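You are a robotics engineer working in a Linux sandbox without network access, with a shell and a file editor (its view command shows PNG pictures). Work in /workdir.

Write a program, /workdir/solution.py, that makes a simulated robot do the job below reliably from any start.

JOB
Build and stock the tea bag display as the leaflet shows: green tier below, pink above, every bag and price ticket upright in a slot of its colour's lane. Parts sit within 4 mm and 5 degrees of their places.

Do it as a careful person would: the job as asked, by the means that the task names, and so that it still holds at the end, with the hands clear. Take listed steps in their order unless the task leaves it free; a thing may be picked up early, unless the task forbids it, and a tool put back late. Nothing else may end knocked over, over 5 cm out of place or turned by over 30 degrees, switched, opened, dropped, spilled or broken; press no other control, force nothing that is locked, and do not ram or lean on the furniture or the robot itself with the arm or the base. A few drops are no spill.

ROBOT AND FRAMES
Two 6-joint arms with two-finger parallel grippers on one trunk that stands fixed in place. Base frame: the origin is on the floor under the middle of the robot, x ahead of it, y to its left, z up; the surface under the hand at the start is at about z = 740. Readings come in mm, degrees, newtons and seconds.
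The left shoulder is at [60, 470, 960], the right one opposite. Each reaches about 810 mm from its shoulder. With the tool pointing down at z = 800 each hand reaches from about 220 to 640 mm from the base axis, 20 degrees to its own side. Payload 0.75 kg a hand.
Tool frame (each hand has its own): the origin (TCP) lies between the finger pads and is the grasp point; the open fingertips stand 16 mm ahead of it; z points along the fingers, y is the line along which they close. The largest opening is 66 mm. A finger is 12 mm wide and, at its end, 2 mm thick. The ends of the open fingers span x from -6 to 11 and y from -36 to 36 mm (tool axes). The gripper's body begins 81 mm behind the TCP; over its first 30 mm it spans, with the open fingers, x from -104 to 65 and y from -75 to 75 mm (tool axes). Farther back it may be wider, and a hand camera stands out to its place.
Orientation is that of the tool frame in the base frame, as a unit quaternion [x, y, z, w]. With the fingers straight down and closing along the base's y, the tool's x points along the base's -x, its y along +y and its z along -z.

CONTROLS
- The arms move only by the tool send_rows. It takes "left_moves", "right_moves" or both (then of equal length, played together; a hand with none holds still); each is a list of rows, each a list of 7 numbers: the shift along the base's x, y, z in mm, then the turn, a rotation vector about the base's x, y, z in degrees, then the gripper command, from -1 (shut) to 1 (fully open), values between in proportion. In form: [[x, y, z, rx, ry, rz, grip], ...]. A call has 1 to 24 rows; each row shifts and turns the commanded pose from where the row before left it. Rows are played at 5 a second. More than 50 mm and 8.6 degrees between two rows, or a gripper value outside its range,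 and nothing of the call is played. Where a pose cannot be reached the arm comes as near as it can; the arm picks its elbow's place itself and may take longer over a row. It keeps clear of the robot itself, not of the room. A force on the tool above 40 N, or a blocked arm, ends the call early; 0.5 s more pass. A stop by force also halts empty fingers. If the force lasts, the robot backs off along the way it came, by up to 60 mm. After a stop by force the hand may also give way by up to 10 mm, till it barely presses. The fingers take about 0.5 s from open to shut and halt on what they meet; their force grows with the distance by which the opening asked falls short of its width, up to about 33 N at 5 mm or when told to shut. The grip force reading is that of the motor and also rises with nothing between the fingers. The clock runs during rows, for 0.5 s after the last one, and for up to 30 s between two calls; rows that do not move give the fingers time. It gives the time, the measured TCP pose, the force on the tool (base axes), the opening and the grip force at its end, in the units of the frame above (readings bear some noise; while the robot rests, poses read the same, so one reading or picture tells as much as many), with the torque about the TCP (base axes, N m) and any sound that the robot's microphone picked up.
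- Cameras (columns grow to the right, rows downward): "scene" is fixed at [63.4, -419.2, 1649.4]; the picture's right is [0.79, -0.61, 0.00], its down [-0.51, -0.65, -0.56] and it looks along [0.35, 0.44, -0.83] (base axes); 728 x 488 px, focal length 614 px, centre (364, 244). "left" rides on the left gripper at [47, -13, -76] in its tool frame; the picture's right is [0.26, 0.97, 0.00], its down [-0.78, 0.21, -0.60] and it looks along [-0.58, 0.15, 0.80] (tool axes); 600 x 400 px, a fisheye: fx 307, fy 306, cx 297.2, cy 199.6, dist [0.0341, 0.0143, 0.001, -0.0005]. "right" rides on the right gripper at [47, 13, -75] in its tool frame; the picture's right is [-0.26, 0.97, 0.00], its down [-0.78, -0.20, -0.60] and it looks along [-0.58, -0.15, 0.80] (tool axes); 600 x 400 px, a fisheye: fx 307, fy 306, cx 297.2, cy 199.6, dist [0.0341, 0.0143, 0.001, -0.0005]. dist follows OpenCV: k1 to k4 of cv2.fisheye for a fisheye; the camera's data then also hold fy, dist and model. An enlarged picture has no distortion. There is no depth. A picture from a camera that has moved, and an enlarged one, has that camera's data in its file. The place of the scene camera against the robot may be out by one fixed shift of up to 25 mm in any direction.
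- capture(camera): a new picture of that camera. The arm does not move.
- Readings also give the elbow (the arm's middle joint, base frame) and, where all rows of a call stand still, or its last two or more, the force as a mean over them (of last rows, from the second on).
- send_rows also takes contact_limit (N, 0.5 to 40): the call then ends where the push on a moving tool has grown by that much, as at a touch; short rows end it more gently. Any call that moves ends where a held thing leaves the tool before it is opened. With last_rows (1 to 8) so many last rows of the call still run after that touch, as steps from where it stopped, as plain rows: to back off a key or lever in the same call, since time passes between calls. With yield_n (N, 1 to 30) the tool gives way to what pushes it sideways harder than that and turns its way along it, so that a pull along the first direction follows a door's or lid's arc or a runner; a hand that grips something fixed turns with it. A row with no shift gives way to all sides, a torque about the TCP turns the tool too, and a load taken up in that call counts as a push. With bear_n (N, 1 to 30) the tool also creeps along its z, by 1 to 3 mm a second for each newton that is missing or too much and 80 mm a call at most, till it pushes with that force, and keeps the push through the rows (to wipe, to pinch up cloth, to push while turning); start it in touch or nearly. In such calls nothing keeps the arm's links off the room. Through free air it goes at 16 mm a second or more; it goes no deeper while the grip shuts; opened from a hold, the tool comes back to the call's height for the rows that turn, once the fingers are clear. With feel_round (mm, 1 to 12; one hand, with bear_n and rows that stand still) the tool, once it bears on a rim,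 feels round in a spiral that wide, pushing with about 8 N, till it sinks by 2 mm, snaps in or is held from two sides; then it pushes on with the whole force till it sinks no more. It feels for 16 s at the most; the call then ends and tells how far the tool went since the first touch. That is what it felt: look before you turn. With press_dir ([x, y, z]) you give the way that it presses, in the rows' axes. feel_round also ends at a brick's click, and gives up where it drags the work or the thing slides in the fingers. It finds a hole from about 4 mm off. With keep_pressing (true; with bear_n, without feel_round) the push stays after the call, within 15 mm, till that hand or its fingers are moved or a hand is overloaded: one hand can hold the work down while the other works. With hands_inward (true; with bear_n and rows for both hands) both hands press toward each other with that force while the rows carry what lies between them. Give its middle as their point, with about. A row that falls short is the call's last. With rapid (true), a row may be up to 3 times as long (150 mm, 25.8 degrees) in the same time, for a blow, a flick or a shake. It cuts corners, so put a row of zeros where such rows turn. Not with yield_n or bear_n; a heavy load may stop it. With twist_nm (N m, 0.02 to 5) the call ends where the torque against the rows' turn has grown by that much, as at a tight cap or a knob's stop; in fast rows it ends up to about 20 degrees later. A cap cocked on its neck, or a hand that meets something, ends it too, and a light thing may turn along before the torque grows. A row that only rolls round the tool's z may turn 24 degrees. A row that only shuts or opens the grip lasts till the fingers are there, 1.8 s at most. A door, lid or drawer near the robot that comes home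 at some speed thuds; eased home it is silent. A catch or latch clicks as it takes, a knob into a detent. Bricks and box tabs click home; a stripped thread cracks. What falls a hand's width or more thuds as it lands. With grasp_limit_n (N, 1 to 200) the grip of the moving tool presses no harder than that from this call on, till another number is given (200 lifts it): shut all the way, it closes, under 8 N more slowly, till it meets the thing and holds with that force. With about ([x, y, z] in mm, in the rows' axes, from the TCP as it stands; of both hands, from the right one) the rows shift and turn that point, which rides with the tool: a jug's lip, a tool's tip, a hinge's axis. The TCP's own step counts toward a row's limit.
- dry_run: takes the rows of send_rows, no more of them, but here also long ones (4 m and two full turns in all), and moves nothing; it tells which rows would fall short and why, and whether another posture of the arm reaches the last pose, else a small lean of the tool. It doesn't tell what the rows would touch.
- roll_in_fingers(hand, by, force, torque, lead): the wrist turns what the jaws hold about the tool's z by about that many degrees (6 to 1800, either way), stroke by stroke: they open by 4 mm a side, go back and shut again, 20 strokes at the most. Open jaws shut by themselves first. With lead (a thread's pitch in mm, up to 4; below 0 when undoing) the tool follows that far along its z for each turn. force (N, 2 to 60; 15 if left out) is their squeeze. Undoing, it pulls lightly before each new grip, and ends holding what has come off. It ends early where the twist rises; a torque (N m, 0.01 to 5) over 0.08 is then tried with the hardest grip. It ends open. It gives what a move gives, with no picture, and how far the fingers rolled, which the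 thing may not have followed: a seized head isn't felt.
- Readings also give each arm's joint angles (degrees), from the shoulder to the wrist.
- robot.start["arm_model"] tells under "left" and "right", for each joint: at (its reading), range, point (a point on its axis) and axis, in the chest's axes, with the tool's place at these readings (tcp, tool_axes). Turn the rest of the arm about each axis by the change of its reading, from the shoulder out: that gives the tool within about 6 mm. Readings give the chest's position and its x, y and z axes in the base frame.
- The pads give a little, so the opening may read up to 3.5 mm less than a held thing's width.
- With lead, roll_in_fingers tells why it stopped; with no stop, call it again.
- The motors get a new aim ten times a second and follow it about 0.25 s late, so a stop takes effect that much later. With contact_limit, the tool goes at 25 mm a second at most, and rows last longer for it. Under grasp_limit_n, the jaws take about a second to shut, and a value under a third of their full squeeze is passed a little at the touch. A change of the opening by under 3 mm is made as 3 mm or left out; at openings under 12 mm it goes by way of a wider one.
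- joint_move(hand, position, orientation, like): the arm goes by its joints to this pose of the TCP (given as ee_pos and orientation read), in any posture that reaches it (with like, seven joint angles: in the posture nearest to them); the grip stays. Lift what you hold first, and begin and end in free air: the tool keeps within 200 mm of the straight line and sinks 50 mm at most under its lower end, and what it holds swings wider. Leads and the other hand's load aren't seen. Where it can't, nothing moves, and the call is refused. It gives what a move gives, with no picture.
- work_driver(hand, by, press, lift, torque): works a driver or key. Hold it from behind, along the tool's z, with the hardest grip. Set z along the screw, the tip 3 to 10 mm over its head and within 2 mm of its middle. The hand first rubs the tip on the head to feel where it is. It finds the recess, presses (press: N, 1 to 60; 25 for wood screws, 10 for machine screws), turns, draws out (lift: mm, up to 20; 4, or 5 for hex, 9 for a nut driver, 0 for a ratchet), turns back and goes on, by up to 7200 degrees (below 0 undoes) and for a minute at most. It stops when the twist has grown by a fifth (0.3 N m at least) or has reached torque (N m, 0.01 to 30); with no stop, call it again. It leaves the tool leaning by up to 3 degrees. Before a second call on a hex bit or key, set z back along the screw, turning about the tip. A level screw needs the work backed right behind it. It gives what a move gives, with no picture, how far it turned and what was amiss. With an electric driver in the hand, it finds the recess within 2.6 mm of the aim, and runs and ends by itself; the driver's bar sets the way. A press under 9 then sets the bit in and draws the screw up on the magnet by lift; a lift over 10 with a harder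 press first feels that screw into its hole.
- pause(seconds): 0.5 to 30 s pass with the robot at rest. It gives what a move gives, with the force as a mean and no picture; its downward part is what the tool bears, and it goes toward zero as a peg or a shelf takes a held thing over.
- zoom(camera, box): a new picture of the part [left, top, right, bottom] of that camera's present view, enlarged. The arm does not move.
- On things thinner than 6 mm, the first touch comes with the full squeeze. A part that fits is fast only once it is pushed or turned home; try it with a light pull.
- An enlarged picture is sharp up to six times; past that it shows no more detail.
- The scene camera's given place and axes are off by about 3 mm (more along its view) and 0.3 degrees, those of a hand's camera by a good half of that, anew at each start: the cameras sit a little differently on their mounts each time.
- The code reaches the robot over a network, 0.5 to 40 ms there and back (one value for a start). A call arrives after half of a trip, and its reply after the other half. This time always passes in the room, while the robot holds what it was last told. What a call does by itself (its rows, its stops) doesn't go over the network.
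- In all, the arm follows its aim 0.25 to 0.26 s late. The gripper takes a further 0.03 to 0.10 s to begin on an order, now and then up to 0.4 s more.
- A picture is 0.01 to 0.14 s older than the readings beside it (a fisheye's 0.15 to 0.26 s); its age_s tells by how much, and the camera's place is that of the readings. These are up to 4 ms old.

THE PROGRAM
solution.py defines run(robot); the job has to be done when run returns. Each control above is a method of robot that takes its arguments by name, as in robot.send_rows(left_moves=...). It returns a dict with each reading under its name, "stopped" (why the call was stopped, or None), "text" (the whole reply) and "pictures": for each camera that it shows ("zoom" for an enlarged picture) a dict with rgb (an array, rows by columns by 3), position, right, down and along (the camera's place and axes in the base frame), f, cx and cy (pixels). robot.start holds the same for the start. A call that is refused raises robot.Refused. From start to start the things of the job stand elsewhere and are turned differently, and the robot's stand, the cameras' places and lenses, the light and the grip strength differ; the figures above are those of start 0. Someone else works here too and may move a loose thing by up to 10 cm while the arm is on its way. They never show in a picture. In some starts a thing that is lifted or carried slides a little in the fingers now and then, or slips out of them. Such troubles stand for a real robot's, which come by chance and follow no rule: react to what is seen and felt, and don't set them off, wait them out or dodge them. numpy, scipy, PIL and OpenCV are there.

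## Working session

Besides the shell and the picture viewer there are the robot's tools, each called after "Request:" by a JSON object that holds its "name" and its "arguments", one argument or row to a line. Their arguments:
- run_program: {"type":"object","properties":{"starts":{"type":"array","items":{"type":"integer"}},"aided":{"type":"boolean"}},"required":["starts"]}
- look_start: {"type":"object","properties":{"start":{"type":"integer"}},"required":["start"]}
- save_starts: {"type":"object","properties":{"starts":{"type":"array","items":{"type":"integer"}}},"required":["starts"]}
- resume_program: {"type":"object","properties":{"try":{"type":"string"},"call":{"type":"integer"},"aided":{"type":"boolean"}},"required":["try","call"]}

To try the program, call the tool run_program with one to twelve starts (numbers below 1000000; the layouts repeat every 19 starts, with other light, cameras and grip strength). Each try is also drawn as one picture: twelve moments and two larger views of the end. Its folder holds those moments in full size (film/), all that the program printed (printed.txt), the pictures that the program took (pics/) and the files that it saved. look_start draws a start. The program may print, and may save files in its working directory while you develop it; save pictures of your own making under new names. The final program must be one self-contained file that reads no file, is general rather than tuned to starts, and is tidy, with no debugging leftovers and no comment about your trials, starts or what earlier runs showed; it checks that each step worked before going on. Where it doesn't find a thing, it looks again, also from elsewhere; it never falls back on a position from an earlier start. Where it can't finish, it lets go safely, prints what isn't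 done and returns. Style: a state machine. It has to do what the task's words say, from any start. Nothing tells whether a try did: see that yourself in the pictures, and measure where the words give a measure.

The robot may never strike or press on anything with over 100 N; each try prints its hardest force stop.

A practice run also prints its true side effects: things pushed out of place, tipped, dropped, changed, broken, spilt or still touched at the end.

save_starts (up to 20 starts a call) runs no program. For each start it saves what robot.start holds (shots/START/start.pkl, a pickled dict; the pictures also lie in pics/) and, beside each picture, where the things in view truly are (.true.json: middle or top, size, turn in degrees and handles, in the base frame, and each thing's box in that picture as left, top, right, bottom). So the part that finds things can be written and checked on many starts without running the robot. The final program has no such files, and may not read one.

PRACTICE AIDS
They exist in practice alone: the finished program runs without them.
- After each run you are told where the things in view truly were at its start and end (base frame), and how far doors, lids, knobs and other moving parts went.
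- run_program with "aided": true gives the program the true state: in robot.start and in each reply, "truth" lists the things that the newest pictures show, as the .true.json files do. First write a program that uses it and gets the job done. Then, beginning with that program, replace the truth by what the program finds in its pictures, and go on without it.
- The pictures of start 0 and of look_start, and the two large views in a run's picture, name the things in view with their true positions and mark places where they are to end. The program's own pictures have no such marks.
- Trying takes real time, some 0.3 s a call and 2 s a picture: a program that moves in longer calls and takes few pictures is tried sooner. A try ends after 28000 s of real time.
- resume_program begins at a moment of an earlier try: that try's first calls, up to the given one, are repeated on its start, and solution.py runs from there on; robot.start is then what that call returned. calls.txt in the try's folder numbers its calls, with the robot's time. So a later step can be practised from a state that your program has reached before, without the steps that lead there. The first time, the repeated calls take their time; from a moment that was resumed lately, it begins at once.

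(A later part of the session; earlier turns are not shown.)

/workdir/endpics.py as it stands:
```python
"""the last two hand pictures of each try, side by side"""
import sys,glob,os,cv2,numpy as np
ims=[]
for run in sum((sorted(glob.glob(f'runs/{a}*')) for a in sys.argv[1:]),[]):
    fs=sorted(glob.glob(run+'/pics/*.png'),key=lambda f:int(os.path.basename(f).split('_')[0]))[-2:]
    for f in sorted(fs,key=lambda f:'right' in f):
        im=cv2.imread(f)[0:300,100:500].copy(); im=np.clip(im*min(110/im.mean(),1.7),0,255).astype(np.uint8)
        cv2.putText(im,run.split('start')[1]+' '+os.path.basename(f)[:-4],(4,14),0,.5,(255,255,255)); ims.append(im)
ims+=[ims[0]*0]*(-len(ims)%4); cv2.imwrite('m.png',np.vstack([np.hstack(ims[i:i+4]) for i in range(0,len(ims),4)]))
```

View /workdir/m.png

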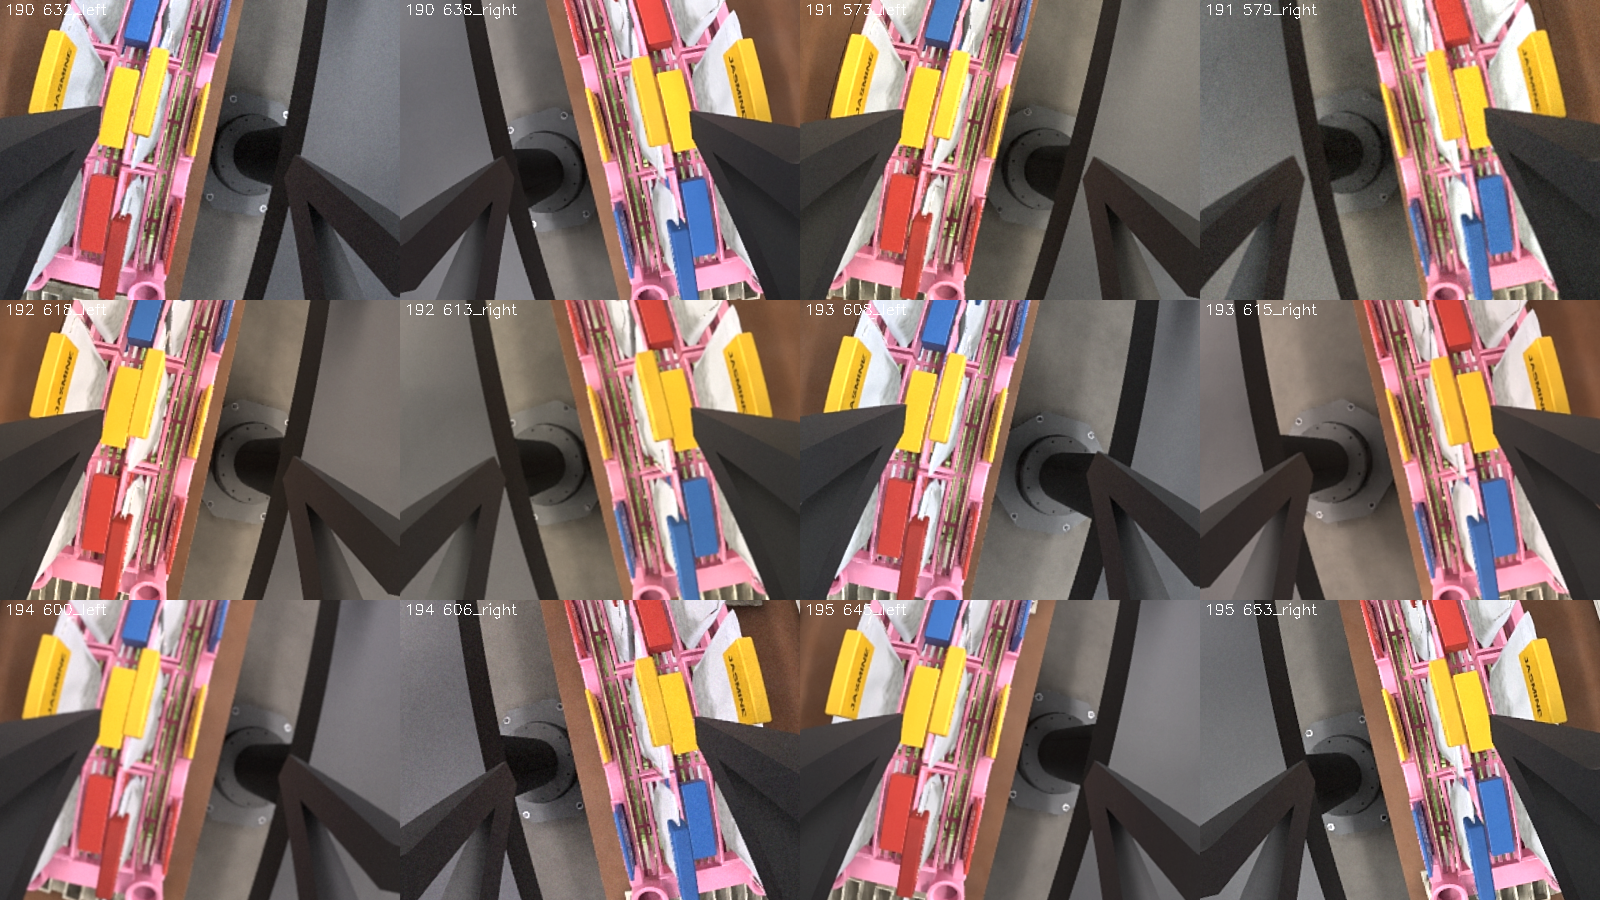

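```bash
cd /workdir; md5sum solution.py
```

```text
b944e476c40723a94218b2f8bc0d9d43  solution.py
```

Request:
{"name": "run_program", "arguments": {
  "starts": [196,197,198,199,200,201,202,203,204,205,206,207],
  "aided": false
}}

```text
start 196: the program ran to its end; ended at 1056 s after 528 calls; force stops 0; side effects: none; picture: runs/041_start196/film.png
truly, at the start (base frame, mm): green rack tier middle [530.0, -40.0, 761.0], turned -93.0 degrees; pink rack tier middle [360.0, -29.0, 761.0], turned -93.0 degrees; yellow-tagged tea bag middle [403.0, 197.0, 799.0], turned -87.0 degrees; red-tagged tea bag middle [449.0, 200.0, 799.0], turned -87.0 degrees; blue-tagged tea bag middle [495.0, 203.0, 799.0], turned -87.0 degrees; blue-tagged tea bag middle [541.0, 206.0, 799.0], turned -87.0 degrees; yellow-tagged tea bag middle [587.0, 209.0, 799.0], turned -87.0 degrees; red-tagged tea bag middle [633.0, 211.0, 799.0], turned -87.0 degrees; red-tagged tea bag middle [358.0, -293.0, 799.0], turned -92.0 degrees; blue-tagged tea bag middle [404.0, -294.0, 799.0], turned -92.0 degrees; yellow-tagged tea bag middle [450.0, -296.0, 799.0], turned -92.0 degrees; red-tagged tea bag middle [496.0, -298.0, 799.0], turned -92.0 degrees; yellow-tagged tea bag middle [542.0, -300.0, 799.0], turned -92.0 degrees; blue-tagged tea bag middle [588.0, -302.0, 799.0], turned -92.0 degrees; rack post middle [520.0, -393.0, 815.0], turned -84.0 degrees; rack post middle [568.0, -389.0, 815.0], turned -84.0 degrees
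truly, at the end (base frame, mm): green rack tier middle [361.0, -25.0, 761.0], turned -90.0 degrees; pink rack tier middle [361.0, -25.0, 900.0], turned -90.0 degrees; yellow-tagged tea bag middle [337.0, -25.0, 816.0], turned -90.0 degrees; red-tagged tea bag middle [336.0, 58.0, 954.0], turned -91.0 degrees; blue-tagged tea bag middle [338.0, -109.0, 816.0], turned -90.0 degrees; blue-tagged tea bag middle [387.0, -109.0, 816.0], turned -90.0 degrees; yellow-tagged tea bag middle [388.0, -25.0, 816.0], turned -90.0 degrees; red-tagged tea bag middle [387.0, 59.0, 954.0], turned -90.0 degrees; red-tagged tea bag middle [335.0, 58.0, 816.0], turned -90.0 degrees; blue-tagged tea bag middle [336.0, -107.0, 954.0], turned -90.0 degrees; yellow-tagged tea bag middle [337.0, -24.0, 954.0], turned -90.0 degrees; red-tagged tea bag middle [386.0, 59.0, 816.0], turned -90.0 degrees; yellow-tagged tea bag middle [388.0, -24.0, 954.0], turned -90.0 degrees; blue-tagged tea bag middle [387.0, -108.0, 954.0], turned -90.0 degrees; rack post middle [312.0, 120.0, 829.0], turned 90.0 degrees; rack post middle [311.0, -170.0, 829.0], turned -70.0 degrees
The display is built and stocked.

start 197: the program ran to its end; ended at 1170 s after 582 calls; force stops 0; side effects: none; picture: runs/041_start197/film.png
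truly, at the start (base frame, mm): green rack tier middle [539.0, 97.0, 761.0], turned -99.0 degrees; pink rack tier middle [353.0, 85.0, 761.0], turned -87.0 degrees; yellow-tagged tea bag middle [310.0, 355.0, 799.0], turned -96.0 degrees; red-tagged tea bag middle [356.0, 351.0, 799.0], turned -96.0 degrees; blue-tagged tea bag middle [402.0, 346.0, 799.0], turned -96.0 degrees; blue-tagged tea bag middle [448.0, 341.0, 799.0], turned -96.0 degrees; yellow-tagged tea bag middle [494.0, 337.0, 799.0], turned -96.0 degrees; red-tagged tea bag middle [539.0, 332.0, 799.0], turned -96.0 degrees; red-tagged tea bag middle [330.0, -145.0, 799.0], turned -90.0 degrees; blue-tagged tea bag middle [376.0, -145.0, 799.0], turned -90.0 degrees; yellow-tagged tea bag middle [422.0, -145.0, 799.0], turned -90.0 degrees; red-tagged tea bag middle [468.0, -145.0, 799.0], turned -90.0 degrees; yellow-tagged tea bag middle [514.0, -145.0, 799.0], turned -90.0 degrees; blue-tagged tea bag middle [560.0, -145.0, 799.0], turned -90.0 degrees; rack post middle [467.0, -280.0, 815.0], turned -87.0 degrees; rack post middle [515.0, -278.0, 815.0], turned -87.0 degrees
truly, at the end (base frame, mm): green rack tier middle [349.0, 73.0, 761.0], turned -89.0 degrees; pink rack tier middle [350.0, 73.0, 900.0], turned -89.0 degrees; yellow-tagged tea bag middle [325.0, 72.0, 954.0], turned -89.0 degrees; red-tagged tea bag middle [374.0, 155.0, 816.0], turned -89.0 degrees; blue-tagged tea bag middle [324.0, -10.0, 816.0], turned -89.0 degrees; blue-tagged tea bag middle [375.0, -11.0, 816.0], turned -89.0 degrees; yellow-tagged tea bag middle [375.0, 72.0, 954.0], turned -89.0 degrees; red-tagged tea bag middle [374.0, 155.0, 954.0], turned -89.0 degrees; red-tagged tea bag middle [324.0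, 155.0, 954.0], turned -90.0 degrees; blue-tagged tea bag middle [328.0, -11.0, 954.0], turned -89.0 degrees; yellow-tagged tea bag middle [324.0, 74.0, 816.0], turned -89.0 degrees; red-tagged tea bag middle [324.0, 153.0, 816.0], turned -89.0 degrees; yellow-tagged tea bag middle [373.0, 74.0, 816.0], turned -89.0 degrees; blue-tagged tea bag middle [376.0, -8.0, 954.0], turned -89.0 degrees; rack post middle [297.0, 217.0, 829.0], turned 52.0 degrees; rack post middle [398.0, 219.0, 829.0], turned 91.0 degrees
The display is built and stocked.

start 198: the program ran to its end; ended at 1099 s after 547 calls; force stops 0; side effects: none; picture: runs/041_start198/film.png
truly, at the start (base frame, mm): green rack tier middle [535.0, 0.0, 761.0], turned -90.0 degrees; pink rack tier middle [362.0, -1.0, 761.0], turned -96.0 degrees; yellow-tagged tea bag middle [350.0, 233.0, 799.0], turned -83.0 degrees; red-tagged tea bag middle [396.0, 239.0, 799.0], turned -83.0 degrees; blue-tagged tea bag middle [441.0, 245.0, 799.0], turned -83.0 degrees; blue-tagged tea bag middle [487.0, 251.0, 799.0], turned -83.0 degrees; yellow-tagged tea bag middle [532.0, 256.0, 799.0], turned -83.0 degrees; red-tagged tea bag middle [578.0, 262.0, 799.0], turned -83.0 degrees; red-tagged tea bag middle [321.0, -232.0, 799.0], turned -97.0 degrees; blue-tagged tea bag middle [367.0, -237.0, 799.0], turned -97.0 degrees; yellow-tagged tea bag middle [413.0, -243.0, 799.0], turned -97.0 degrees; red-tagged tea bag middle [458.0, -248.0, 799.0], turned -97.0 degrees; yellow-tagged tea bag middle [504.0, -253.0, 799.0], turned -97.0 degrees; blue-tagged tea bag middle [550.0, -259.0, 799.0], turned -97.0 degrees; rack post middle [485.0, -399.0, 815.0], turned -88.0 degrees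; rack post middle [533.0, -397.0, 815.0], turned -88.0 degrees
truly, at the end (base frame, mm): green rack tier middle [361.0, -2.0, 761.0], turned -91.0 degrees; pink rack tier middle [362.0, -2.0, 900.0], turned -91.0 degrees; yellow-tagged tea bag middle [336.0, -3.0, 816.0], turned -91.0 degrees; red-tagged tea bag middle [389.0, 79.0, 954.0], turned -91.0 degrees; blue-tagged tea bag middle [336.0, -84.0, 816.0], turned -91.0 degrees; blue-tagged tea bag middle [387.0, -85.0, 816.0], turned -91.0 degrees; yellow-tagged tea bag middle [387.0, -3.0, 954.0], turned -91.0 degrees; red-tagged tea bag middle [338.0, 82.0, 954.0], turned -91.0 degrees; red-tagged tea bag middle [389.0, 82.0, 816.0], turned -91.0 degrees; blue-tagged tea bag middle [386.0, -85.0, 954.0], turned -91.0 degrees; yellow-tagged tea bag middle [385.0, -2.0, 816.0], turned -90.0 degrees; red-tagged tea bag middle [339.0, 81.0, 816.0], turned -91.0 degrees; yellow-tagged tea bag middle [338.0, -1.0, 954.0], turned -91.0 degrees; blue-tagged tea bag middle [335.0, -83.0, 954.0], turned -91.0 degrees; rack post middle [313.0, 144.0, 829.0], turned 90.0 degrees; rack post middle [410.0, -148.0, 829.0], turned 9.0 degrees
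The display is built and stocked.

start 199: the program ran to its end; ended at 1205 s after 599 calls; force stops 0; side effects: none; picture: runs/041_start199/film.png
truly, at the start (base frame, mm): green rack tier middle [529.0, 71.0, 761.0], turned -90.0 degrees; pink rack tier middle [367.0, 70.0, 761.0], turned -85.0 degrees; yellow-tagged tea bag middle [381.0, 312.0, 799.0], turned -93.0 degrees; red-tagged tea bag middle [427.0, 309.0, 799.0], turned -93.0 degrees; blue-tagged tea bag middle [473.0, 307.0, 799.0], turned -93.0 degrees; blue-tagged tea bag middle [519.0, 304.0, 799.0], turned -93.0 degrees; yellow-tagged tea bag middle [565.0, 302.0, 799.0], turned -93.0 degrees; red-tagged tea bag middle [611.0, 299.0, 799.0], turned -93.0 degrees; red-tagged tea bag middle [327.0, -191.0, 799.0], turned -87.0 degrees; blue-tagged tea bag middle [373.0, -188.0, 799.0], turned -87.0 degrees; yellow-tagged tea bag middle [419.0, -186.0, 799.0], turned -87.0 degrees; red-tagged tea bag middle [465.0, -184.0, 799.0], turned -87.0 degrees; yellow-tagged tea bag middle [511.0, -182.0, 799.0], turned -87.0 degrees; blue-tagged tea bag middle [557.0, -179.0, 799.0], turned -87.0 degrees; rack post middle [431.0, -339.0, 815.0], turned -77.0 degrees; rack post middle [478.0, -329.0, 815.0], turned -77.0 degrees
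truly, at the end (base frame, mm): green rack tier middle [366.0, 36.0, 761.0], turned -90.0 degrees; pink rack tier middle [367.0, 36.0, 900.0], turned -90.0 degrees; yellow-tagged tea bag middle [341.0, 35.0, 954.0], turned -91.0 degrees; red-tagged tea bag middle [343.0, 120.0, 954.0], turned -90.0 degrees; blue-tagged tea bag middle [341.0, -48.0, 816.0], turned -90.0 degrees; blue-tagged tea bag middle [391.0, -48.0, 816.0], turned -91.0 degrees; yellow-tagged tea bag middle [393.0, 34.0, 954.0], turned -91.0 degrees; red-tagged tea bag middle [393.0, 120.0, 954.0], turned -91.0 degrees; red-tagged tea bag middle [392.0, 119.0, 816.0], turned -91.0 degrees; blue-tagged tea bag middle [341.0, -46.0, 954.0], turned -90.0 degrees; yellow-tagged tea bag middle [342.0, 36.0, 816.0], turned -90.0 degrees; red-tagged tea bag middle [343.0, 119.0, 816.0], turned -90.0 degrees; yellow-tagged tea bag middle [392.0, 36.0, 816.0], turned -91.0 degrees; blue-tagged tea bag middle [392.0, -46.0, 954.0], turned -90.0 degrees; rack post middle [317.0, 181.0, 829.0], turned 90.0 degrees; rack post middle [416.0, -109.0, 829.0], turned 29.0 degrees
Setback: something holds up the left arm
Setback: the pink tier is not where it was
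The display is built and stocked.

start 200: the program ran to its end; ended at 1145 s after 569 calls; force stops 0; side effects: none; picture: runs/041_start200/film.png
truly, at the start (base frame, mm): green rack tier middle [584.0, -42.0, 761.0], turned -87.0 degrees; pink rack tier middle [424.0, -50.0, 761.0], turned -90.0 degrees; yellow-tagged tea bag middle [384.0, 187.0, 799.0], turned -87.0 degrees; red-tagged tea bag middle [430.0, 189.0, 799.0], turned -87.0 degrees; blue-tagged tea bag middle [475.0, 192.0, 799.0], turned -87.0 degrees; blue-tagged tea bag middle [521.0, 194.0, 799.0], turned -87.0 degrees; yellow-tagged tea bag middle [567.0, 196.0, 799.0], turned -87.0 degrees; red-tagged tea bag middle [613.0, 198.0, 799.0], turned -87.0 degrees; red-tagged tea bag middle [376.0, -308.0, 799.0], turned -89.0 degrees; blue-tagged tea bag middle [422.0, -307.0, 799.0], turned -89.0 degrees; yellow-tagged tea bag middle [468.0, -306.0, 799.0], turned -89.0 degrees; red-tagged tea bag middle [514.0, -305.0, 799.0], turned -89.0 degrees; yellow-tagged tea bag middle [560.0, -303.0, 799.0], turned -89.0 degrees; blue-tagged tea bag middle [606.0, -302.0, 799.0], turned -89.0 degrees; rack post middle [547.0, -413.0, 815.0], turned -114.0 degrees; rack post middle [591.0, -433.0, 815.0], turned -114.0 degrees
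truly, at the end (base frame, mm): green rack tier middle [418.0, -30.0, 761.0], turned -89.0 degrees; pink rack tier middle [418.0, -30.0, 900.0], turned -89.0 degrees; yellow-tagged tea bag middle [392.0, -29.0, 954.0], turned -90.0 degrees; red-tagged tea bag middle [393.0, 52.0, 954.0], turned -89.0 degrees; blue-tagged tea bag middle [395.0, -114.0, 816.0], turned -89.0 degrees; blue-tagged tea bag middle [443.0, -110.0, 816.0], turned -89.0 degrees; yellow-tagged tea bag middle [394.0, -31.0, 816.0], turned -89.0 degrees; red-tagged tea bag middle [441.0, 53.0, 954.0], turned -89.0 degrees; red-tagged tea bag middle [443.0, 52.0, 816.0], turned -89.0 degrees; blue-tagged tea bag middle [395.0, -113.0, 954.0], turned -89.0 degrees; red-tagged tea bag middle [393.0, 52.0, 816.0], turned -89.0 degrees; yellow-tagged tea bag middle [444.0, -31.0, 954.0], turned -89.0 degrees; blue-tagged tea bag middle [446.0, -112.0, 954.0], turned -89.0 degrees; rack post middle [471.0, -174.0, 829.0], turned 121.0 degrees; rack post middle [366.0, 114.0, 829.0], turned -178.0 degrees; rack post middle [370.0, -176.0, 829.0], turned 1.0 degrees
The display is built and stocked.

start 201: the program ran to its end; ended at 1079 s after 539 calls; force stops 0; side effects: none; picture: runs/041_start201/film.png
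truly, at the start (base frame, mm): green rack tier middle [535.0, 40.0, 761.0], turned -85.0 degrees; pink rack tier middle [360.0, 28.0, 761.0], turned -94.0 degrees; yellow-tagged tea bag middle [328.0, 301.0, 799.0], turned -92.0 degrees; red-tagged tea bag middle [373.0, 299.0, 799.0], turned -92.0 degrees; blue-tagged tea bag middle [419.0, 297.0, 799.0], turned -92.0 degrees; blue-tagged tea bag middle [465.0, 295.0, 799.0], turned -92.0 degrees; yellow-tagged tea bag middle [511.0, 293.0, 799.0], turned -92.0 degrees; red-tagged tea bag middle [557.0, 292.0, 799.0], turned -92.0 degrees; red-tagged tea bag middle [298.0, -208.0, 799.0], turned -91.0 degrees; blue-tagged tea bag middle [344.0, -209.0, 799.0], turned -91.0 degrees; yellow-tagged tea bag middle [390.0, -210.0, 799.0], turned -91.0 degrees; red-tagged tea bag middle [436.0, -211.0, 799.0], turned -91.0 degrees; yellow-tagged tea bag middle [482.0, -212.0, 799.0], turned -91.0 degrees; blue-tagged tea bag middle [528.0, -213.0, 799.0], turned -91.0 degrees; rack post middle [494.0, -314.0, 815.0], turned -95.0 degrees; rack post middle [542.0, -318.0, 815.0], turned -95.0 degrees
truly, at the end (base frame, mm): green rack tier middle [358.0, 13.0, 761.0], turned -91.0 degrees; pink rack tier middle [358.0, 12.0, 900.0], turned -91.0 degrees; yellow-tagged tea bag middle [333.0, 13.0, 954.0], turned -91.0 degrees; red-tagged tea bag middle [385.0, 94.0, 954.0], turned -91.0 degrees; blue-tagged tea bag middle [333.0, -70.0, 816.0], turned -91.0 degrees; blue-tagged tea bag middle [382.0, -70.0, 816.0], turned -91.0 degrees; yellow-tagged tea bag middle [383.0, 13.0, 954.0], turned -91.0 degrees; red-tagged tea bag middle [335.0, 95.0, 954.0], turned -91.0 degrees; red-tagged tea bag middle [334.0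, 97.0, 816.0], turned -91.0 degrees; blue-tagged tea bag middle [382.0, -71.0, 954.0], turned -91.0 degrees; yellow-tagged tea bag middle [333.0, 13.0, 816.0], turned -91.0 degrees; red-tagged tea bag middle [383.0, 96.0, 816.0], turned -91.0 degrees; yellow-tagged tea bag middle [383.0, 13.0, 816.0], turned -91.0 degrees; blue-tagged tea bag middle [332.0, -70.0, 954.0], turned -91.0 degrees; rack post middle [310.0, 158.0, 829.0], turned 89.0 degrees; rack post middle [406.0, -133.0, 829.0], turned 29.0 degrees
Setback: the pink tier is not where it was
The display is built and stocked.

start 202: the program ran to its end; ended at 1131 s after 564 calls; force stops 0; side effects: none; picture: runs/041_start202/film.png
truly, at the start (base frame, mm): green rack tier middle [535.0, -50.0, 761.0], turned -90.0 degrees; pink rack tier middle [370.0, -50.0, 761.0], turned -90.0 degrees; yellow-tagged tea bag middle [310.0, 178.0, 799.0], turned -82.0 degrees; red-tagged tea bag middle [356.0, 185.0, 799.0], turned -82.0 degrees; blue-tagged tea bag middle [401.0, 191.0, 799.0], turned -82.0 degrees; blue-tagged tea bag middle [447.0, 198.0, 799.0], turned -82.0 degrees; yellow-tagged tea bag middle [492.0, 205.0, 799.0], turned -82.0 degrees; red-tagged tea bag middle [538.0, 211.0, 799.0], turned -82.0 degrees; red-tagged tea bag middle [312.0, -277.0, 799.0], turned -93.0 degrees; blue-tagged tea bag middle [358.0, -280.0, 799.0], turned -93.0 degrees; yellow-tagged tea bag middle [404.0, -283.0, 799.0], turned -93.0 degrees; red-tagged tea bag middle [450.0, -285.0, 799.0], turned -93.0 degrees; yellow-tagged tea bag middle [496.0, -288.0, 799.0], turned -93.0 degrees; blue-tagged tea bag middle [542.0, -291.0, 799.0], turned -93.0 degrees; rack post middle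 [372.0, -445.0, 815.0], turned -50.0 degrees; rack post middle [409.0, -414.0, 815.0], turned -50.0 degrees
truly, at the end (base frame, mm): green rack tier middle [367.0, -45.0, 761.0], turned -90.0 degrees; pink rack tier middle [367.0, -44.0, 900.0], turned -89.0 degrees; yellow-tagged tea bag middle [343.0, -45.0, 816.0], turned -89.0 degrees; red-tagged tea bag middle [342.0, 39.0, 954.0], turned -89.0 degrees; blue-tagged tea bag middle [344.0, -127.0, 816.0], turned -89.0 degrees; blue-tagged tea bag middle [393.0, -128.0, 816.0], turned -90.0 degrees; yellow-tagged tea bag middle [391.0, -46.0, 816.0], turned -90.0 degrees; red-tagged tea bag middle [392.0, 38.0, 954.0], turned -90.0 degrees; red-tagged tea bag middle [341.0, 39.0, 816.0], turned -90.0 degrees; blue-tagged tea bag middle [392.0, -125.0, 954.0], turned -89.0 degrees; yellow-tagged tea bag middle [342.0, -43.0, 954.0], turned -90.0 degrees; red-tagged tea bag middle [390.0, 38.0, 816.0], turned -90.0 degrees; yellow-tagged tea bag middle [391.0, -44.0, 954.0], turned -90.0 degrees; blue-tagged tea bag middle [343.0, -126.0, 954.0], turned -90.0 degrees; rack post middle [318.0, -190.0, 829.0], turned -9.0 degrees; rack post middle [316.0, 100.0, 829.0], turned -150.0 degrees
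Setback: the pink tier is not where it was
The display is built and stocked.

start 203: the program ran to its end; ended at 1162 s after 583 calls; force stops 0; side effects: none; picture: runs/041_start203/film.png
truly, at the start (base frame, mm): green rack tier middle [547.0, 12.0, 761.0], turned -87.0 degrees; pink rack tier middle [374.0, 0.0, 761.0], turned -88.0 degrees; yellow-tagged tea bag middle [340.0, 247.0, 799.0], turned -87.0 degrees; red-tagged tea bag middle [386.0, 250.0, 799.0], turned -87.0 degrees; blue-tagged tea bag middle [432.0, 252.0, 799.0], turned -87.0 degrees; blue-tagged tea bag middle [478.0, 255.0, 799.0], turned -87.0 degrees; yellow-tagged tea bag middle [524.0, 258.0, 799.0], turned -87.0 degrees; red-tagged tea bag middle [570.0, 260.0, 799.0], turned -87.0 degrees; red-tagged tea bag middle [345.0, -253.0, 799.0], turned -84.0 degrees; blue-tagged tea bag middle [391.0, -248.0, 799.0], turned -84.0 degrees; yellow-tagged tea bag middle [437.0, -242.0, 799.0], turned -84.0 degrees; red-tagged tea bag middle [482.0, -237.0, 799.0], turned -84.0 degrees; yellow-tagged tea bag middle [528.0, -232.0, 799.0], turned -84.0 degrees; blue-tagged tea bag middle [574.0, -227.0, 799.0], turned -84.0 degrees; rack post middle [428.0, -372.0, 815.0], turned -119.0 degrees; rack post middle [470.0, -396.0, 815.0], turned -119.0 degrees
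truly, at the end (base frame, mm): green rack tier middle [372.0, 9.0, 761.0], turned -89.0 degrees; pink rack tier middle [372.0, 9.0, 900.0], turned -89.0 degrees; yellow-tagged tea bag middle [348.0, 8.0, 816.0], turned -89.0 degrees; red-tagged tea bag middle [347.0, 90.0, 954.0], turned -90.0 degrees; blue-tagged tea bag middle [349.0, -74.0, 816.0], turned -89.0 degrees; blue-tagged tea bag middle [399.0, -76.0, 816.0], turned -89.0 degrees; yellow-tagged tea bag middle [399.0, 7.0, 954.0], turned -89.0 degrees; red-tagged tea bag middle [397.0, 92.0, 954.0], turned -89.0 degrees; red-tagged tea bag middle [397.0, 92.0, 816.0], turned -89.0 degrees; blue-tagged tea bag middle [348.0, -74.0, 954.0], turned -89.0 degrees; yellow-tagged tea bag middle [397.0, 9.0, 816.0], turned -89.0 degrees; red-tagged tea bag middle [346.0, 91.0, 816.0], turned -90.0 degrees; yellow-tagged tea bag middle [347.0, 9.0, 954.0], turned -89.0 degrees; blue-tagged tea bag middle [398.0, -73.0, 954.0], turned -90.0 degrees; rack post middle [420.0, 154.0, 829.0], turned 41.0 degrees; rack post middle [320.0, 153.0, 829.0], turned 100.0 degrees
Setback: something holds up the left arm
Setback: the pink tier is not where it was
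The display is built and stocked.

start 204: the program ran to its end; ended at 1178 s after 599 calls; force stops 0; side effects: none; picture: runs/041_start204/film.png
truly, at the start (base frame, mm): green rack tier middle [574.0, 64.0, 761.0], turned -90.0 degrees; pink rack tier middle [413.0, 53.0, 761.0], turned -85.0 degrees; yellow-tagged tea bag middle [345.0, 295.0, 799.0], turned -90.0 degrees; red-tagged tea bag middle [391.0, 295.0, 799.0], turned -90.0 degrees; blue-tagged tea bag middle [437.0, 295.0, 799.0], turned -90.0 degrees; blue-tagged tea bag middle [483.0, 295.0, 799.0], turned -90.0 degrees; yellow-tagged tea bag middle [529.0, 295.0, 799.0], turned -90.0 degrees; red-tagged tea bag middle [575.0, 295.0, 799.0], turned -90.0 degrees; red-tagged tea bag middle [353.0, -199.0, 799.0], turned -90.0 degrees; blue-tagged tea bag middle [399.0, -199.0, 799.0], turned -90.0 degrees; yellow-tagged tea bag middle [445.0, -199.0, 799.0], turned -90.0 degrees; red-tagged tea bag middle [491.0, -198.0, 799.0], turned -90.0 degrees; yellow-tagged tea bag middle [537.0, -198.0, 799.0], turned -90.0 degrees; blue-tagged tea bag middle [583.0, -197.0, 799.0], turned -90.0 degrees; rack post middle [627.0, -313.0, 815.0], turned -122.0 degrees; rack post middle [668.0, -338.0, 815.0], turned -122.0 degrees
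truly, at the end (base frame, mm): green rack tier middle [411.0, 21.0, 761.0], turned -91.0 degrees; pink rack tier middle [411.0, 20.0, 900.0], turned -91.0 degrees; yellow-tagged tea bag middle [387.0, 20.0, 954.0], turned -90.0 degrees; red-tagged tea bag middle [387.0, 102.0, 954.0], turned -91.0 degrees; blue-tagged tea bag middle [385.0, -63.0, 816.0], turned -91.0 degrees; blue-tagged tea bag middle [435.0, -62.0, 816.0], turned -90.0 degrees; yellow-tagged tea bag middle [436.0, 20.0, 954.0], turned -90.0 degrees; red-tagged tea bag middle [436.0, 103.0, 954.0], turned -91.0 degrees; blue-tagged tea bag middle [435.0, -61.0, 954.0], turned -91.0 degrees; yellow-tagged tea bag middle [388.0, 22.0, 816.0], turned -91.0 degrees; red-tagged tea bag middle [437.0, 103.0, 816.0], turned -91.0 degrees; yellow-tagged tea bag middle [437.0, 22.0, 816.0], turned -91.0 degrees; blue-tagged tea bag middle [385.0, -60.0, 954.0], turned -91.0 degrees; rack post middle [460.0, -124.0, 829.0], turned 140.0 degrees; rack post middle [362.0, 166.0, 829.0], turned -39.0 degrees; rack post middle [360.0, -124.0, 829.0], turned 160.0 degrees
The display is built and stocked.

start 205: the program ran to its end; ended at 1187 s after 599 calls; force stops 0; side effects: none; picture: runs/041_start205/film.png
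truly, at the start (base frame, mm): green rack tier middle [522.0, -110.0, 761.0], turned -91.0 degrees; pink rack tier middle [360.0, -104.0, 761.0], turned -87.0 degrees; yellow-tagged tea bag middle [348.0, 122.0, 799.0], turned -89.0 degrees; red-tagged tea bag middle [394.0, 123.0, 799.0], turned -89.0 degrees; blue-tagged tea bag middle [440.0, 124.0, 799.0], turned -89.0 degrees; blue-tagged tea bag middle [486.0, 124.0, 799.0], turned -89.0 degrees; yellow-tagged tea bag middle [532.0, 125.0, 799.0], turned -89.0 degrees; red-tagged tea bag middle [578.0, 125.0, 799.0], turned -89.0 degrees; red-tagged tea bag middle [316.0, -340.0, 799.0], turned -94.0 degrees; blue-tagged tea bag middle [361.0, -343.0, 799.0], turned -94.0 degrees; yellow-tagged tea bag middle [407.0, -346.0, 799.0], turned -94.0 degrees; red-tagged tea bag middle [453.0, -349.0, 799.0], turned -94.0 degrees; yellow-tagged tea bag middle [499.0, -353.0, 799.0], turned -94.0 degrees; blue-tagged tea bag middle [545.0, -356.0, 799.0], turned -94.0 degrees; rack post middle [543.0, -486.0, 815.0], turned -74.0 degrees; rack post middle [589.0, -472.0, 815.0], turned -74.0 degrees
truly, at the end (base frame, mm): green rack tier middle [360.0, -93.0, 761.0], turned -89.0 degrees; pink rack tier middle [361.0, -93.0, 900.0], turned -89.0 degrees; yellow-tagged tea bag middle [336.0, -94.0, 954.0], turned -88.0 degrees; red-tagged tea bag middle [334.0, -11.0, 816.0], turned -89.0 degrees; blue-tagged tea bag middle [338.0, -176.0, 954.0], turned -89.0 degrees; blue-tagged tea bag middle [338.0, -177.0, 816.0], turned -89.0 degrees; yellow-tagged tea bag middle [336.0, -94.0, 816.0], turned -89.0 degrees; red-tagged tea bag middle [385.0, -10.0, 954.0], turned -89.0 degrees; red-tagged tea bag middle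 [383.0, -9.0, 816.0], turned -89.0 degrees; blue-tagged tea bag middle [389.0, -174.0, 954.0], turned -89.0 degrees; yellow-tagged tea bag middle [386.0, -92.0, 954.0], turned -89.0 degrees; red-tagged tea bag middle [335.0, -9.0, 954.0], turned -89.0 degrees; yellow-tagged tea bag middle [387.0, -93.0, 816.0], turned -89.0 degrees; blue-tagged tea bag middle [387.0, -174.0, 816.0], turned -89.0 degrees; rack post middle [313.0, -239.0, 829.0], turned 28.0 degrees; rack post middle [408.0, 52.0, 829.0], turned 51.0 degrees
The display is built and stocked.

start 206: the program ran to its end; ended at 1070 s after 530 calls; force stops 0; side effects: none; picture: runs/041_start206/film.png
truly, at the start (base frame, mm): green rack tier middle [535.0, 3.0, 761.0], turned -91.0 degrees; pink rack tier middle [372.0, 0.0, 761.0], turned -86.0 degrees; yellow-tagged tea bag middle [365.0, 239.0, 799.0], turned -91.0 degrees; red-tagged tea bag middle [411.0, 237.0, 799.0], turned -91.0 degrees; blue-tagged tea bag middle [457.0, 236.0, 799.0], turned -91.0 degrees; blue-tagged tea bag middle [503.0, 235.0, 799.0], turned -91.0 degrees; yellow-tagged tea bag middle [549.0, 234.0, 799.0], turned -91.0 degrees; red-tagged tea bag middle [595.0, 233.0, 799.0], turned -91.0 degrees; red-tagged tea bag middle [328.0, -257.0, 799.0], turned -85.0 degrees; blue-tagged tea bag middle [374.0, -253.0, 799.0], turned -85.0 degrees; yellow-tagged tea bag middle [420.0, -249.0, 799.0], turned -85.0 degrees; red-tagged tea bag middle [466.0, -245.0, 799.0], turned -85.0 degrees; yellow-tagged tea bag middle [512.0, -241.0, 799.0], turned -85.0 degrees; blue-tagged tea bag middle [557.0, -237.0, 799.0], turned -85.0 degrees; rack post middle [498.0, -384.0, 815.0], turned -58.0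 degrees; rack post middle [539.0, -358.0, 815.0], turned -58.0 degrees
truly, at the end (base frame, mm): green rack tier middle [370.0, -5.0, 761.0], turned -91.0 degrees; pink rack tier middle [370.0, -4.0, 900.0], turned -91.0 degrees; red-tagged tea bag middle [345.0, 78.0, 954.0], turned -92.0 degrees; blue-tagged tea bag middle [345.0, -88.0, 816.0], turned -90.0 degrees; blue-tagged tea bag middle [394.0, -88.0, 816.0], turned -90.0 degrees; yellow-tagged tea bag middle [346.0, -6.0, 954.0], turned -90.0 degrees; red-tagged tea bag middle [395.0, 78.0, 954.0], turned -91.0 degrees; red-tagged tea bag middle [395.0, 77.0, 816.0], turned -91.0 degrees; blue-tagged tea bag middle [345.0, -88.0, 954.0], turned -91.0 degrees; yellow-tagged tea bag middle [395.0, -5.0, 816.0], turned -90.0 degrees; red-tagged tea bag middle [346.0, 78.0, 816.0], turned -91.0 degrees; yellow-tagged tea bag middle [396.0, -5.0, 954.0], turned -91.0 degrees; blue-tagged tea bag middle [396.0, -88.0, 954.0], turned -91.0 degrees; rack post middle [318.0, -150.0, 829.0], turned -10.0 degrees; rack post middle [321.0, 141.0, 829.0], turned -91.0 degrees; rack post middle [418.0, -151.0, 829.0], turned 9.0 degrees
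The display is built and stocked.

start 207: the program ran to its end; ended at 1200 s after 595 calls; force stops 0; side effects: none; picture: runs/041_start207/film.png
truly, at the start (base frame, mm): green rack tier middle [535.0, 100.0, 761.0], turned -90.0 degrees; pink rack tier middle [349.0, 103.0, 761.0], turned -91.0 degrees; yellow-tagged tea bag middle [347.0, 347.0, 799.0], turned -88.0 degrees; red-tagged tea bag middle [393.0, 349.0, 799.0], turned -88.0 degrees; blue-tagged tea bag middle [439.0, 350.0, 799.0], turned -88.0 degrees; blue-tagged tea bag middle [485.0, 351.0, 799.0], turned -88.0 degrees; yellow-tagged tea bag middle [531.0, 352.0, 799.0], turned -88.0 degrees; red-tagged tea bag middle [577.0, 354.0, 799.0], turned -88.0 degrees; red-tagged tea bag middle [359.0, -125.0, 799.0], turned -91.0 degrees; blue-tagged tea bag middle [405.0, -126.0, 799.0], turned -91.0 degrees; yellow-tagged tea bag middle [451.0, -126.0, 799.0], turned -91.0 degrees; red-tagged tea bag middle [497.0, -126.0, 799.0], turned -91.0 degrees; yellow-tagged tea bag middle [543.0, -127.0, 799.0], turned -91.0 degrees; blue-tagged tea bag middle [589.0, -127.0, 799.0], turned -91.0 degrees; rack post middle [382.0, -219.0, 815.0], turned -116.0 degrees; rack post middle [425.0, -240.0, 815.0], turned -116.0 degrees
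truly, at the end (base frame, mm): green rack tier middle [348.0, 96.0, 761.0], turned -90.0 degrees; pink rack tier middle [348.0, 96.0, 900.0], turned -90.0 degrees; yellow-tagged tea bag middle [373.0, 96.0, 954.0], turned -90.0 degrees; red-tagged tea bag middle [373.0, 178.0, 954.0], turned -90.0 degrees; blue-tagged tea bag middle [372.0, 14.0, 816.0], turned -90.0 degrees; blue-tagged tea bag middle [323.0, 12.0, 954.0], turned -91.0 degrees; yellow-tagged tea bag middle [322.0, 96.0, 954.0], turned -90.0 degrees; red-tagged tea bag middle [373.0, 180.0, 816.0], turned -90.0 degrees; red-tagged tea bag middle [324.0, 179.0, 954.0], turned -90.0 degrees; blue-tagged tea bag middle [324.0, 14.0, 816.0], turned -90.0 degrees; yellow-tagged tea bag middle [322.0, 97.0, 816.0], turned -90.0 degrees; red-tagged tea bag middle [325.0, 182.0, 816.0], turned -90.0 degrees; yellow-tagged tea bag middle [374.0, 96.0, 816.0], turned -90.0 degrees; blue-tagged tea bag middle [372.0, 13.0, 954.0], turned -90.0 degrees; rack post middle [397.0, -49.0, 829.0], turned 130.0 degrees; rack post middle [298.0, 242.0, 829.0], turned -171.0 degrees
The display is built and stocked.
```

```bash
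cd /workdir; ./py t_end.py 041; head -5 runs/041_start199/calls.txt; for r in 041_start199 041_start203 041_start201 041_start202 040_start187; do echo $r $(grep -n pause runs/$r/calls.txt | cut -c1-60 | tr '\n' '|'); done
```

```text
041_start196 red 0.4mm 0.6deg (33/39)  yellow 0.1mm 0.4deg (41/45)  blue 0.3mm 0.8deg (33/38)
041_start197 red 0.7mm 1.0deg (33/37)  yellow 0.4mm 0.6deg (41/46)  blue 0.4mm 1.2deg (35/37)
041_start198 red 0.2mm 0.5deg (35/37)  yellow 0.2mm 0.5deg (42/47)  blue 0.6mm 0.8deg (34/36)
041_start199 red 0.5mm 0.9deg (35/37)  yellow 0.5mm 0.6deg (45/47)  blue 0.8mm 1.1deg (37/40)
041_start200 red 0.7mm 0.9deg (29/36)  yellow 0.2mm 0.6deg (43/47)  blue 0.4mm 1.0deg (34/37)
041_start201 red 0.4mm 0.7deg (34/37)  yellow 0.3mm 1.1deg (41/46)  blue 0.3mm 1.4deg (34/38)
041_start202 red 0.4mm 1.0deg (39/40)  yellow 0.3mm 0.9deg (43/48)  blue 0.8mm 1.2deg (34/37)
041_start203 red 0.7mm 0.9deg (34/38)  yellow 0.3mm 0.9deg (43/47)  blue 0.4mm 1.1deg (34/37)
041_start204 red 0.8mm 0.8deg (35/39)  yellow 0.6mm 1.0deg (43/47)  blue 0.6mm 1.2deg (35/37)
041_start205 red 0.6mm 0.7deg (35/38)  yellow 0.1mm 0.8deg (43/46)  blue 0.5mm 1.2deg (34/37)
041_start206 red 0.7mm 0.7deg (34/38)  yellow 0.3mm 1.0deg (45/48)  blue 0.1mm 1.6deg (34/37)
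041_start207 red 0.8mm 0.8deg (26/30)  yellow 0.2mm 0.9deg (35/40)  blue 0.4mm 1.5deg (36/38)
1 2.3 s joint_move
2 4.5 s joint_move
3 5.2 s joint_move
4 10.1 s send_rows
5 10.1 s capture
041_start199 365:365 737.7 s pause|370:370 745.9 s pause|
041_start203 326:326 649.2 s pause|331:331 657.4 s pause|
041_start201 311:311 628.0 s pause|
041_start202 42:42 72.8 s pause|
040_start187 327:327 673.4 s pause|
```

```bash
cd /workdir && md5sum solution.py && wc -l solution.py && python -m py_compile solution.py && for s in 199 203; do echo "== $s"; cat runs/041_start$s/printed.txt | head -60; ls runs/041_start$s | head; done
```

```text
b944e476c40723a94218b2f8bc0d9d43  solution.py
2104 solution.py
== 199
Setback: something holds up the left arm
Setback: the pink tier is not where it was
The display is built and stocked.
calls.txt
film
film.png
pics
printed.txt
solution.py
== 203
Setback: something holds up the left arm
Setback: the pink tier is not where it was
The display is built and stocked.
calls.txt
film
film.png
pics
printed.txt
solution.py
```

```bash
cd /workdir && sed -n 352,378p runs/041_start199/calls.txt | cut -c1-260; ls runs/041_start199/pics | grep png | tr '\n' ' ' | cut -c1-3000; echo; sed -n 314,338p runs/041_start203/calls.txt | cut -c1-260
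```

```text
352 712.0 s joint_move
353 717.2 s send_rows
354 718.6 s send_rows
355 718.6 s capture
356 720.6 s send_rows
357 721.4 s joint_move
358 724.7 s send_rows
359 727.6 s send_rows
360 727.6 s capture
361 729.6 s send_rows
362 732.0 s send_rows
363 734.1 s send_rows
364 736.2 s send_rows
365 737.7 s pause
366 740.2 s send_rows
367 741.4 s joint_move
368 743.6 s send_rows
369 743.6 s capture
370 745.9 s pause
371 748.4 s send_rows
372 749.1 s joint_move
373 752.3 s send_rows
374 753.2 s send_rows
375 753.2 s capture
376 756.3 s send_rows
377 757.1 s joint_move
378 760.5 s send_rows
000_left.png 000_right.png 000_scene.png 006_left.png 010_left.png 014_left.png 018_left.png 021_left.png 028_right.png 031_right.png 035_right.png 039_right.png 042_right.png 049_right.png 055_right.png 057_right.png 069_left.png 074_left.png 076_left.png 080_left.png 086_left.png 095_right.png 101_right.png 109_left.png 113_left.png 115_left.png 120_left.png 127_left.png 133_left.png 138_left.png 143_left.png 151_left.png 159_right.png 164_right.png 168_right.png 170_right.png 177_right.png 182_right.png 186_right.png 191_right.png 198_right.png 204_right.png 208_right.png 213_right.png 219_right.png 224_right.png 228_right.png 233_right.png 241_right.png 248_left.png 254_left.png 259_left.png 263_left.png 268_left.png 276_right.png 281_right.png 286_right.png 293_right.png 302_left.png 307_left.png 313_left.png 320_left.png 328_right.png 332_right.png 337_right.png 345_right.png 349_right.png 353_right.png 360_right.png 370_right.png 375_right.png 379_right.png 383_right.png 391_right.png 396_right.png 403_left.png 409_left.png 418_left.png 424_left.png 428_left.png 435_left.png 437_left.png 441_left.png 446_left.png 449_left.png 454_left.png 460_left.png 464_left.png 471_left.png 478_right.png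 482_right.png 486_right.png 493_right.png 500_left.png 505_left.png 509_left.png 515_left.png 519_left.png 523_left.png 528_left.png 535_left.png 539_left.png 543_left.png 547_left.png 555_left.png 561_right.png 565_right.png 569_right.png 576_right.png 584_left.png 588_left.png 592_left.png 598_left.png 603_left.png 608_left.png 612_left.png 622_left.png 627_left.png 631_left.png 636_left.png 645_left.png 649_left.png 655_right.png 

314 625.5 s joint_move
315 631.0 s send_rows
316 631.9 s send_rows
317 631.9 s capture
318 634.0 s send_rows
319 634.7 s joint_move
320 638.0 s send_rows
321 640.9 s send_rows
322 640.9 s capture
323 643.7 s send_rows
324 645.8 s send_rows
325 647.7 s send_rows
326 649.2 s pause
327 651.8 s send_rows
328 653.0 s joint_move
329 655.2 s send_rows
330 655.2 s capture
331 657.4 s pause
332 659.9 s send_rows
333 660.7 s joint_move
334 664.1 s send_rows
335 667.4 s send_rows
336 668.1 s joint_move
337 673.4 s send_rows
338 673.4 s capture
```

```bash
cd /workdir && ls runs/041_start199/pics | grep -E '^(3[4-9])' | grep png | tr '\n' ' '; echo; ls runs/041_start203/pics | grep -E '^(3[0-6])' | grep png | tr '\n' ' '; echo; grep -n "holds up" solution.py; grep -n "not where it was" solution.py; cat runs/041_start199/pics/360_right.json | cut -c1-600; echo; cat runs/041_start199/pics/370_right.json | cut -c1-600
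```

```text
345_right.png 349_right.png 353_right.png 360_right.png 370_right.png 375_right.png 379_right.png 383_right.png 391_right.png 396_right.png 
301_right.png 309_right.png 314_right.png 318_right.png 323_right.png 331_right.png 335_right.png 340_right.png 344_right.png 351_right.png 356_right.png 363_left.png 368_left.png 
1044:                raise Trouble(f"something holds up the {self.name}")
1831:            raise Trouble(f"the {part} is not where it was")
1944:            raise Trouble(f"the {holder} is not where it was")
{"position": [337.2, 168.6, 1009.2], "right": [0.943, -0.2484, -0.2215], "down": [-0.2649, -0.9631, -0.0474], "along": [-0.2015, 0.1034, -0.974], "f": 307.0, "cx": 297.2, "cy": 199.6, "fy": 306.0, "dist": [0.0341, 0.0143, 0.001, -0.0005], "model": "fisheye", "age_s": 0.198}

{"position": [336.8, 168.9, 1009.7], "right": [0.9446, -0.2482, -0.2147], "down": [-0.2637, -0.9635, -0.0468], "along": [-0.1952, 0.1008, -0.9755], "f": 307.0, "cx": 297.2, "cy": 199.6, "fy": 306.0, "dist": [0.0341, 0.0143, 0.001, -0.0005], "model": "fisheye", "age_s": 0.22}
```

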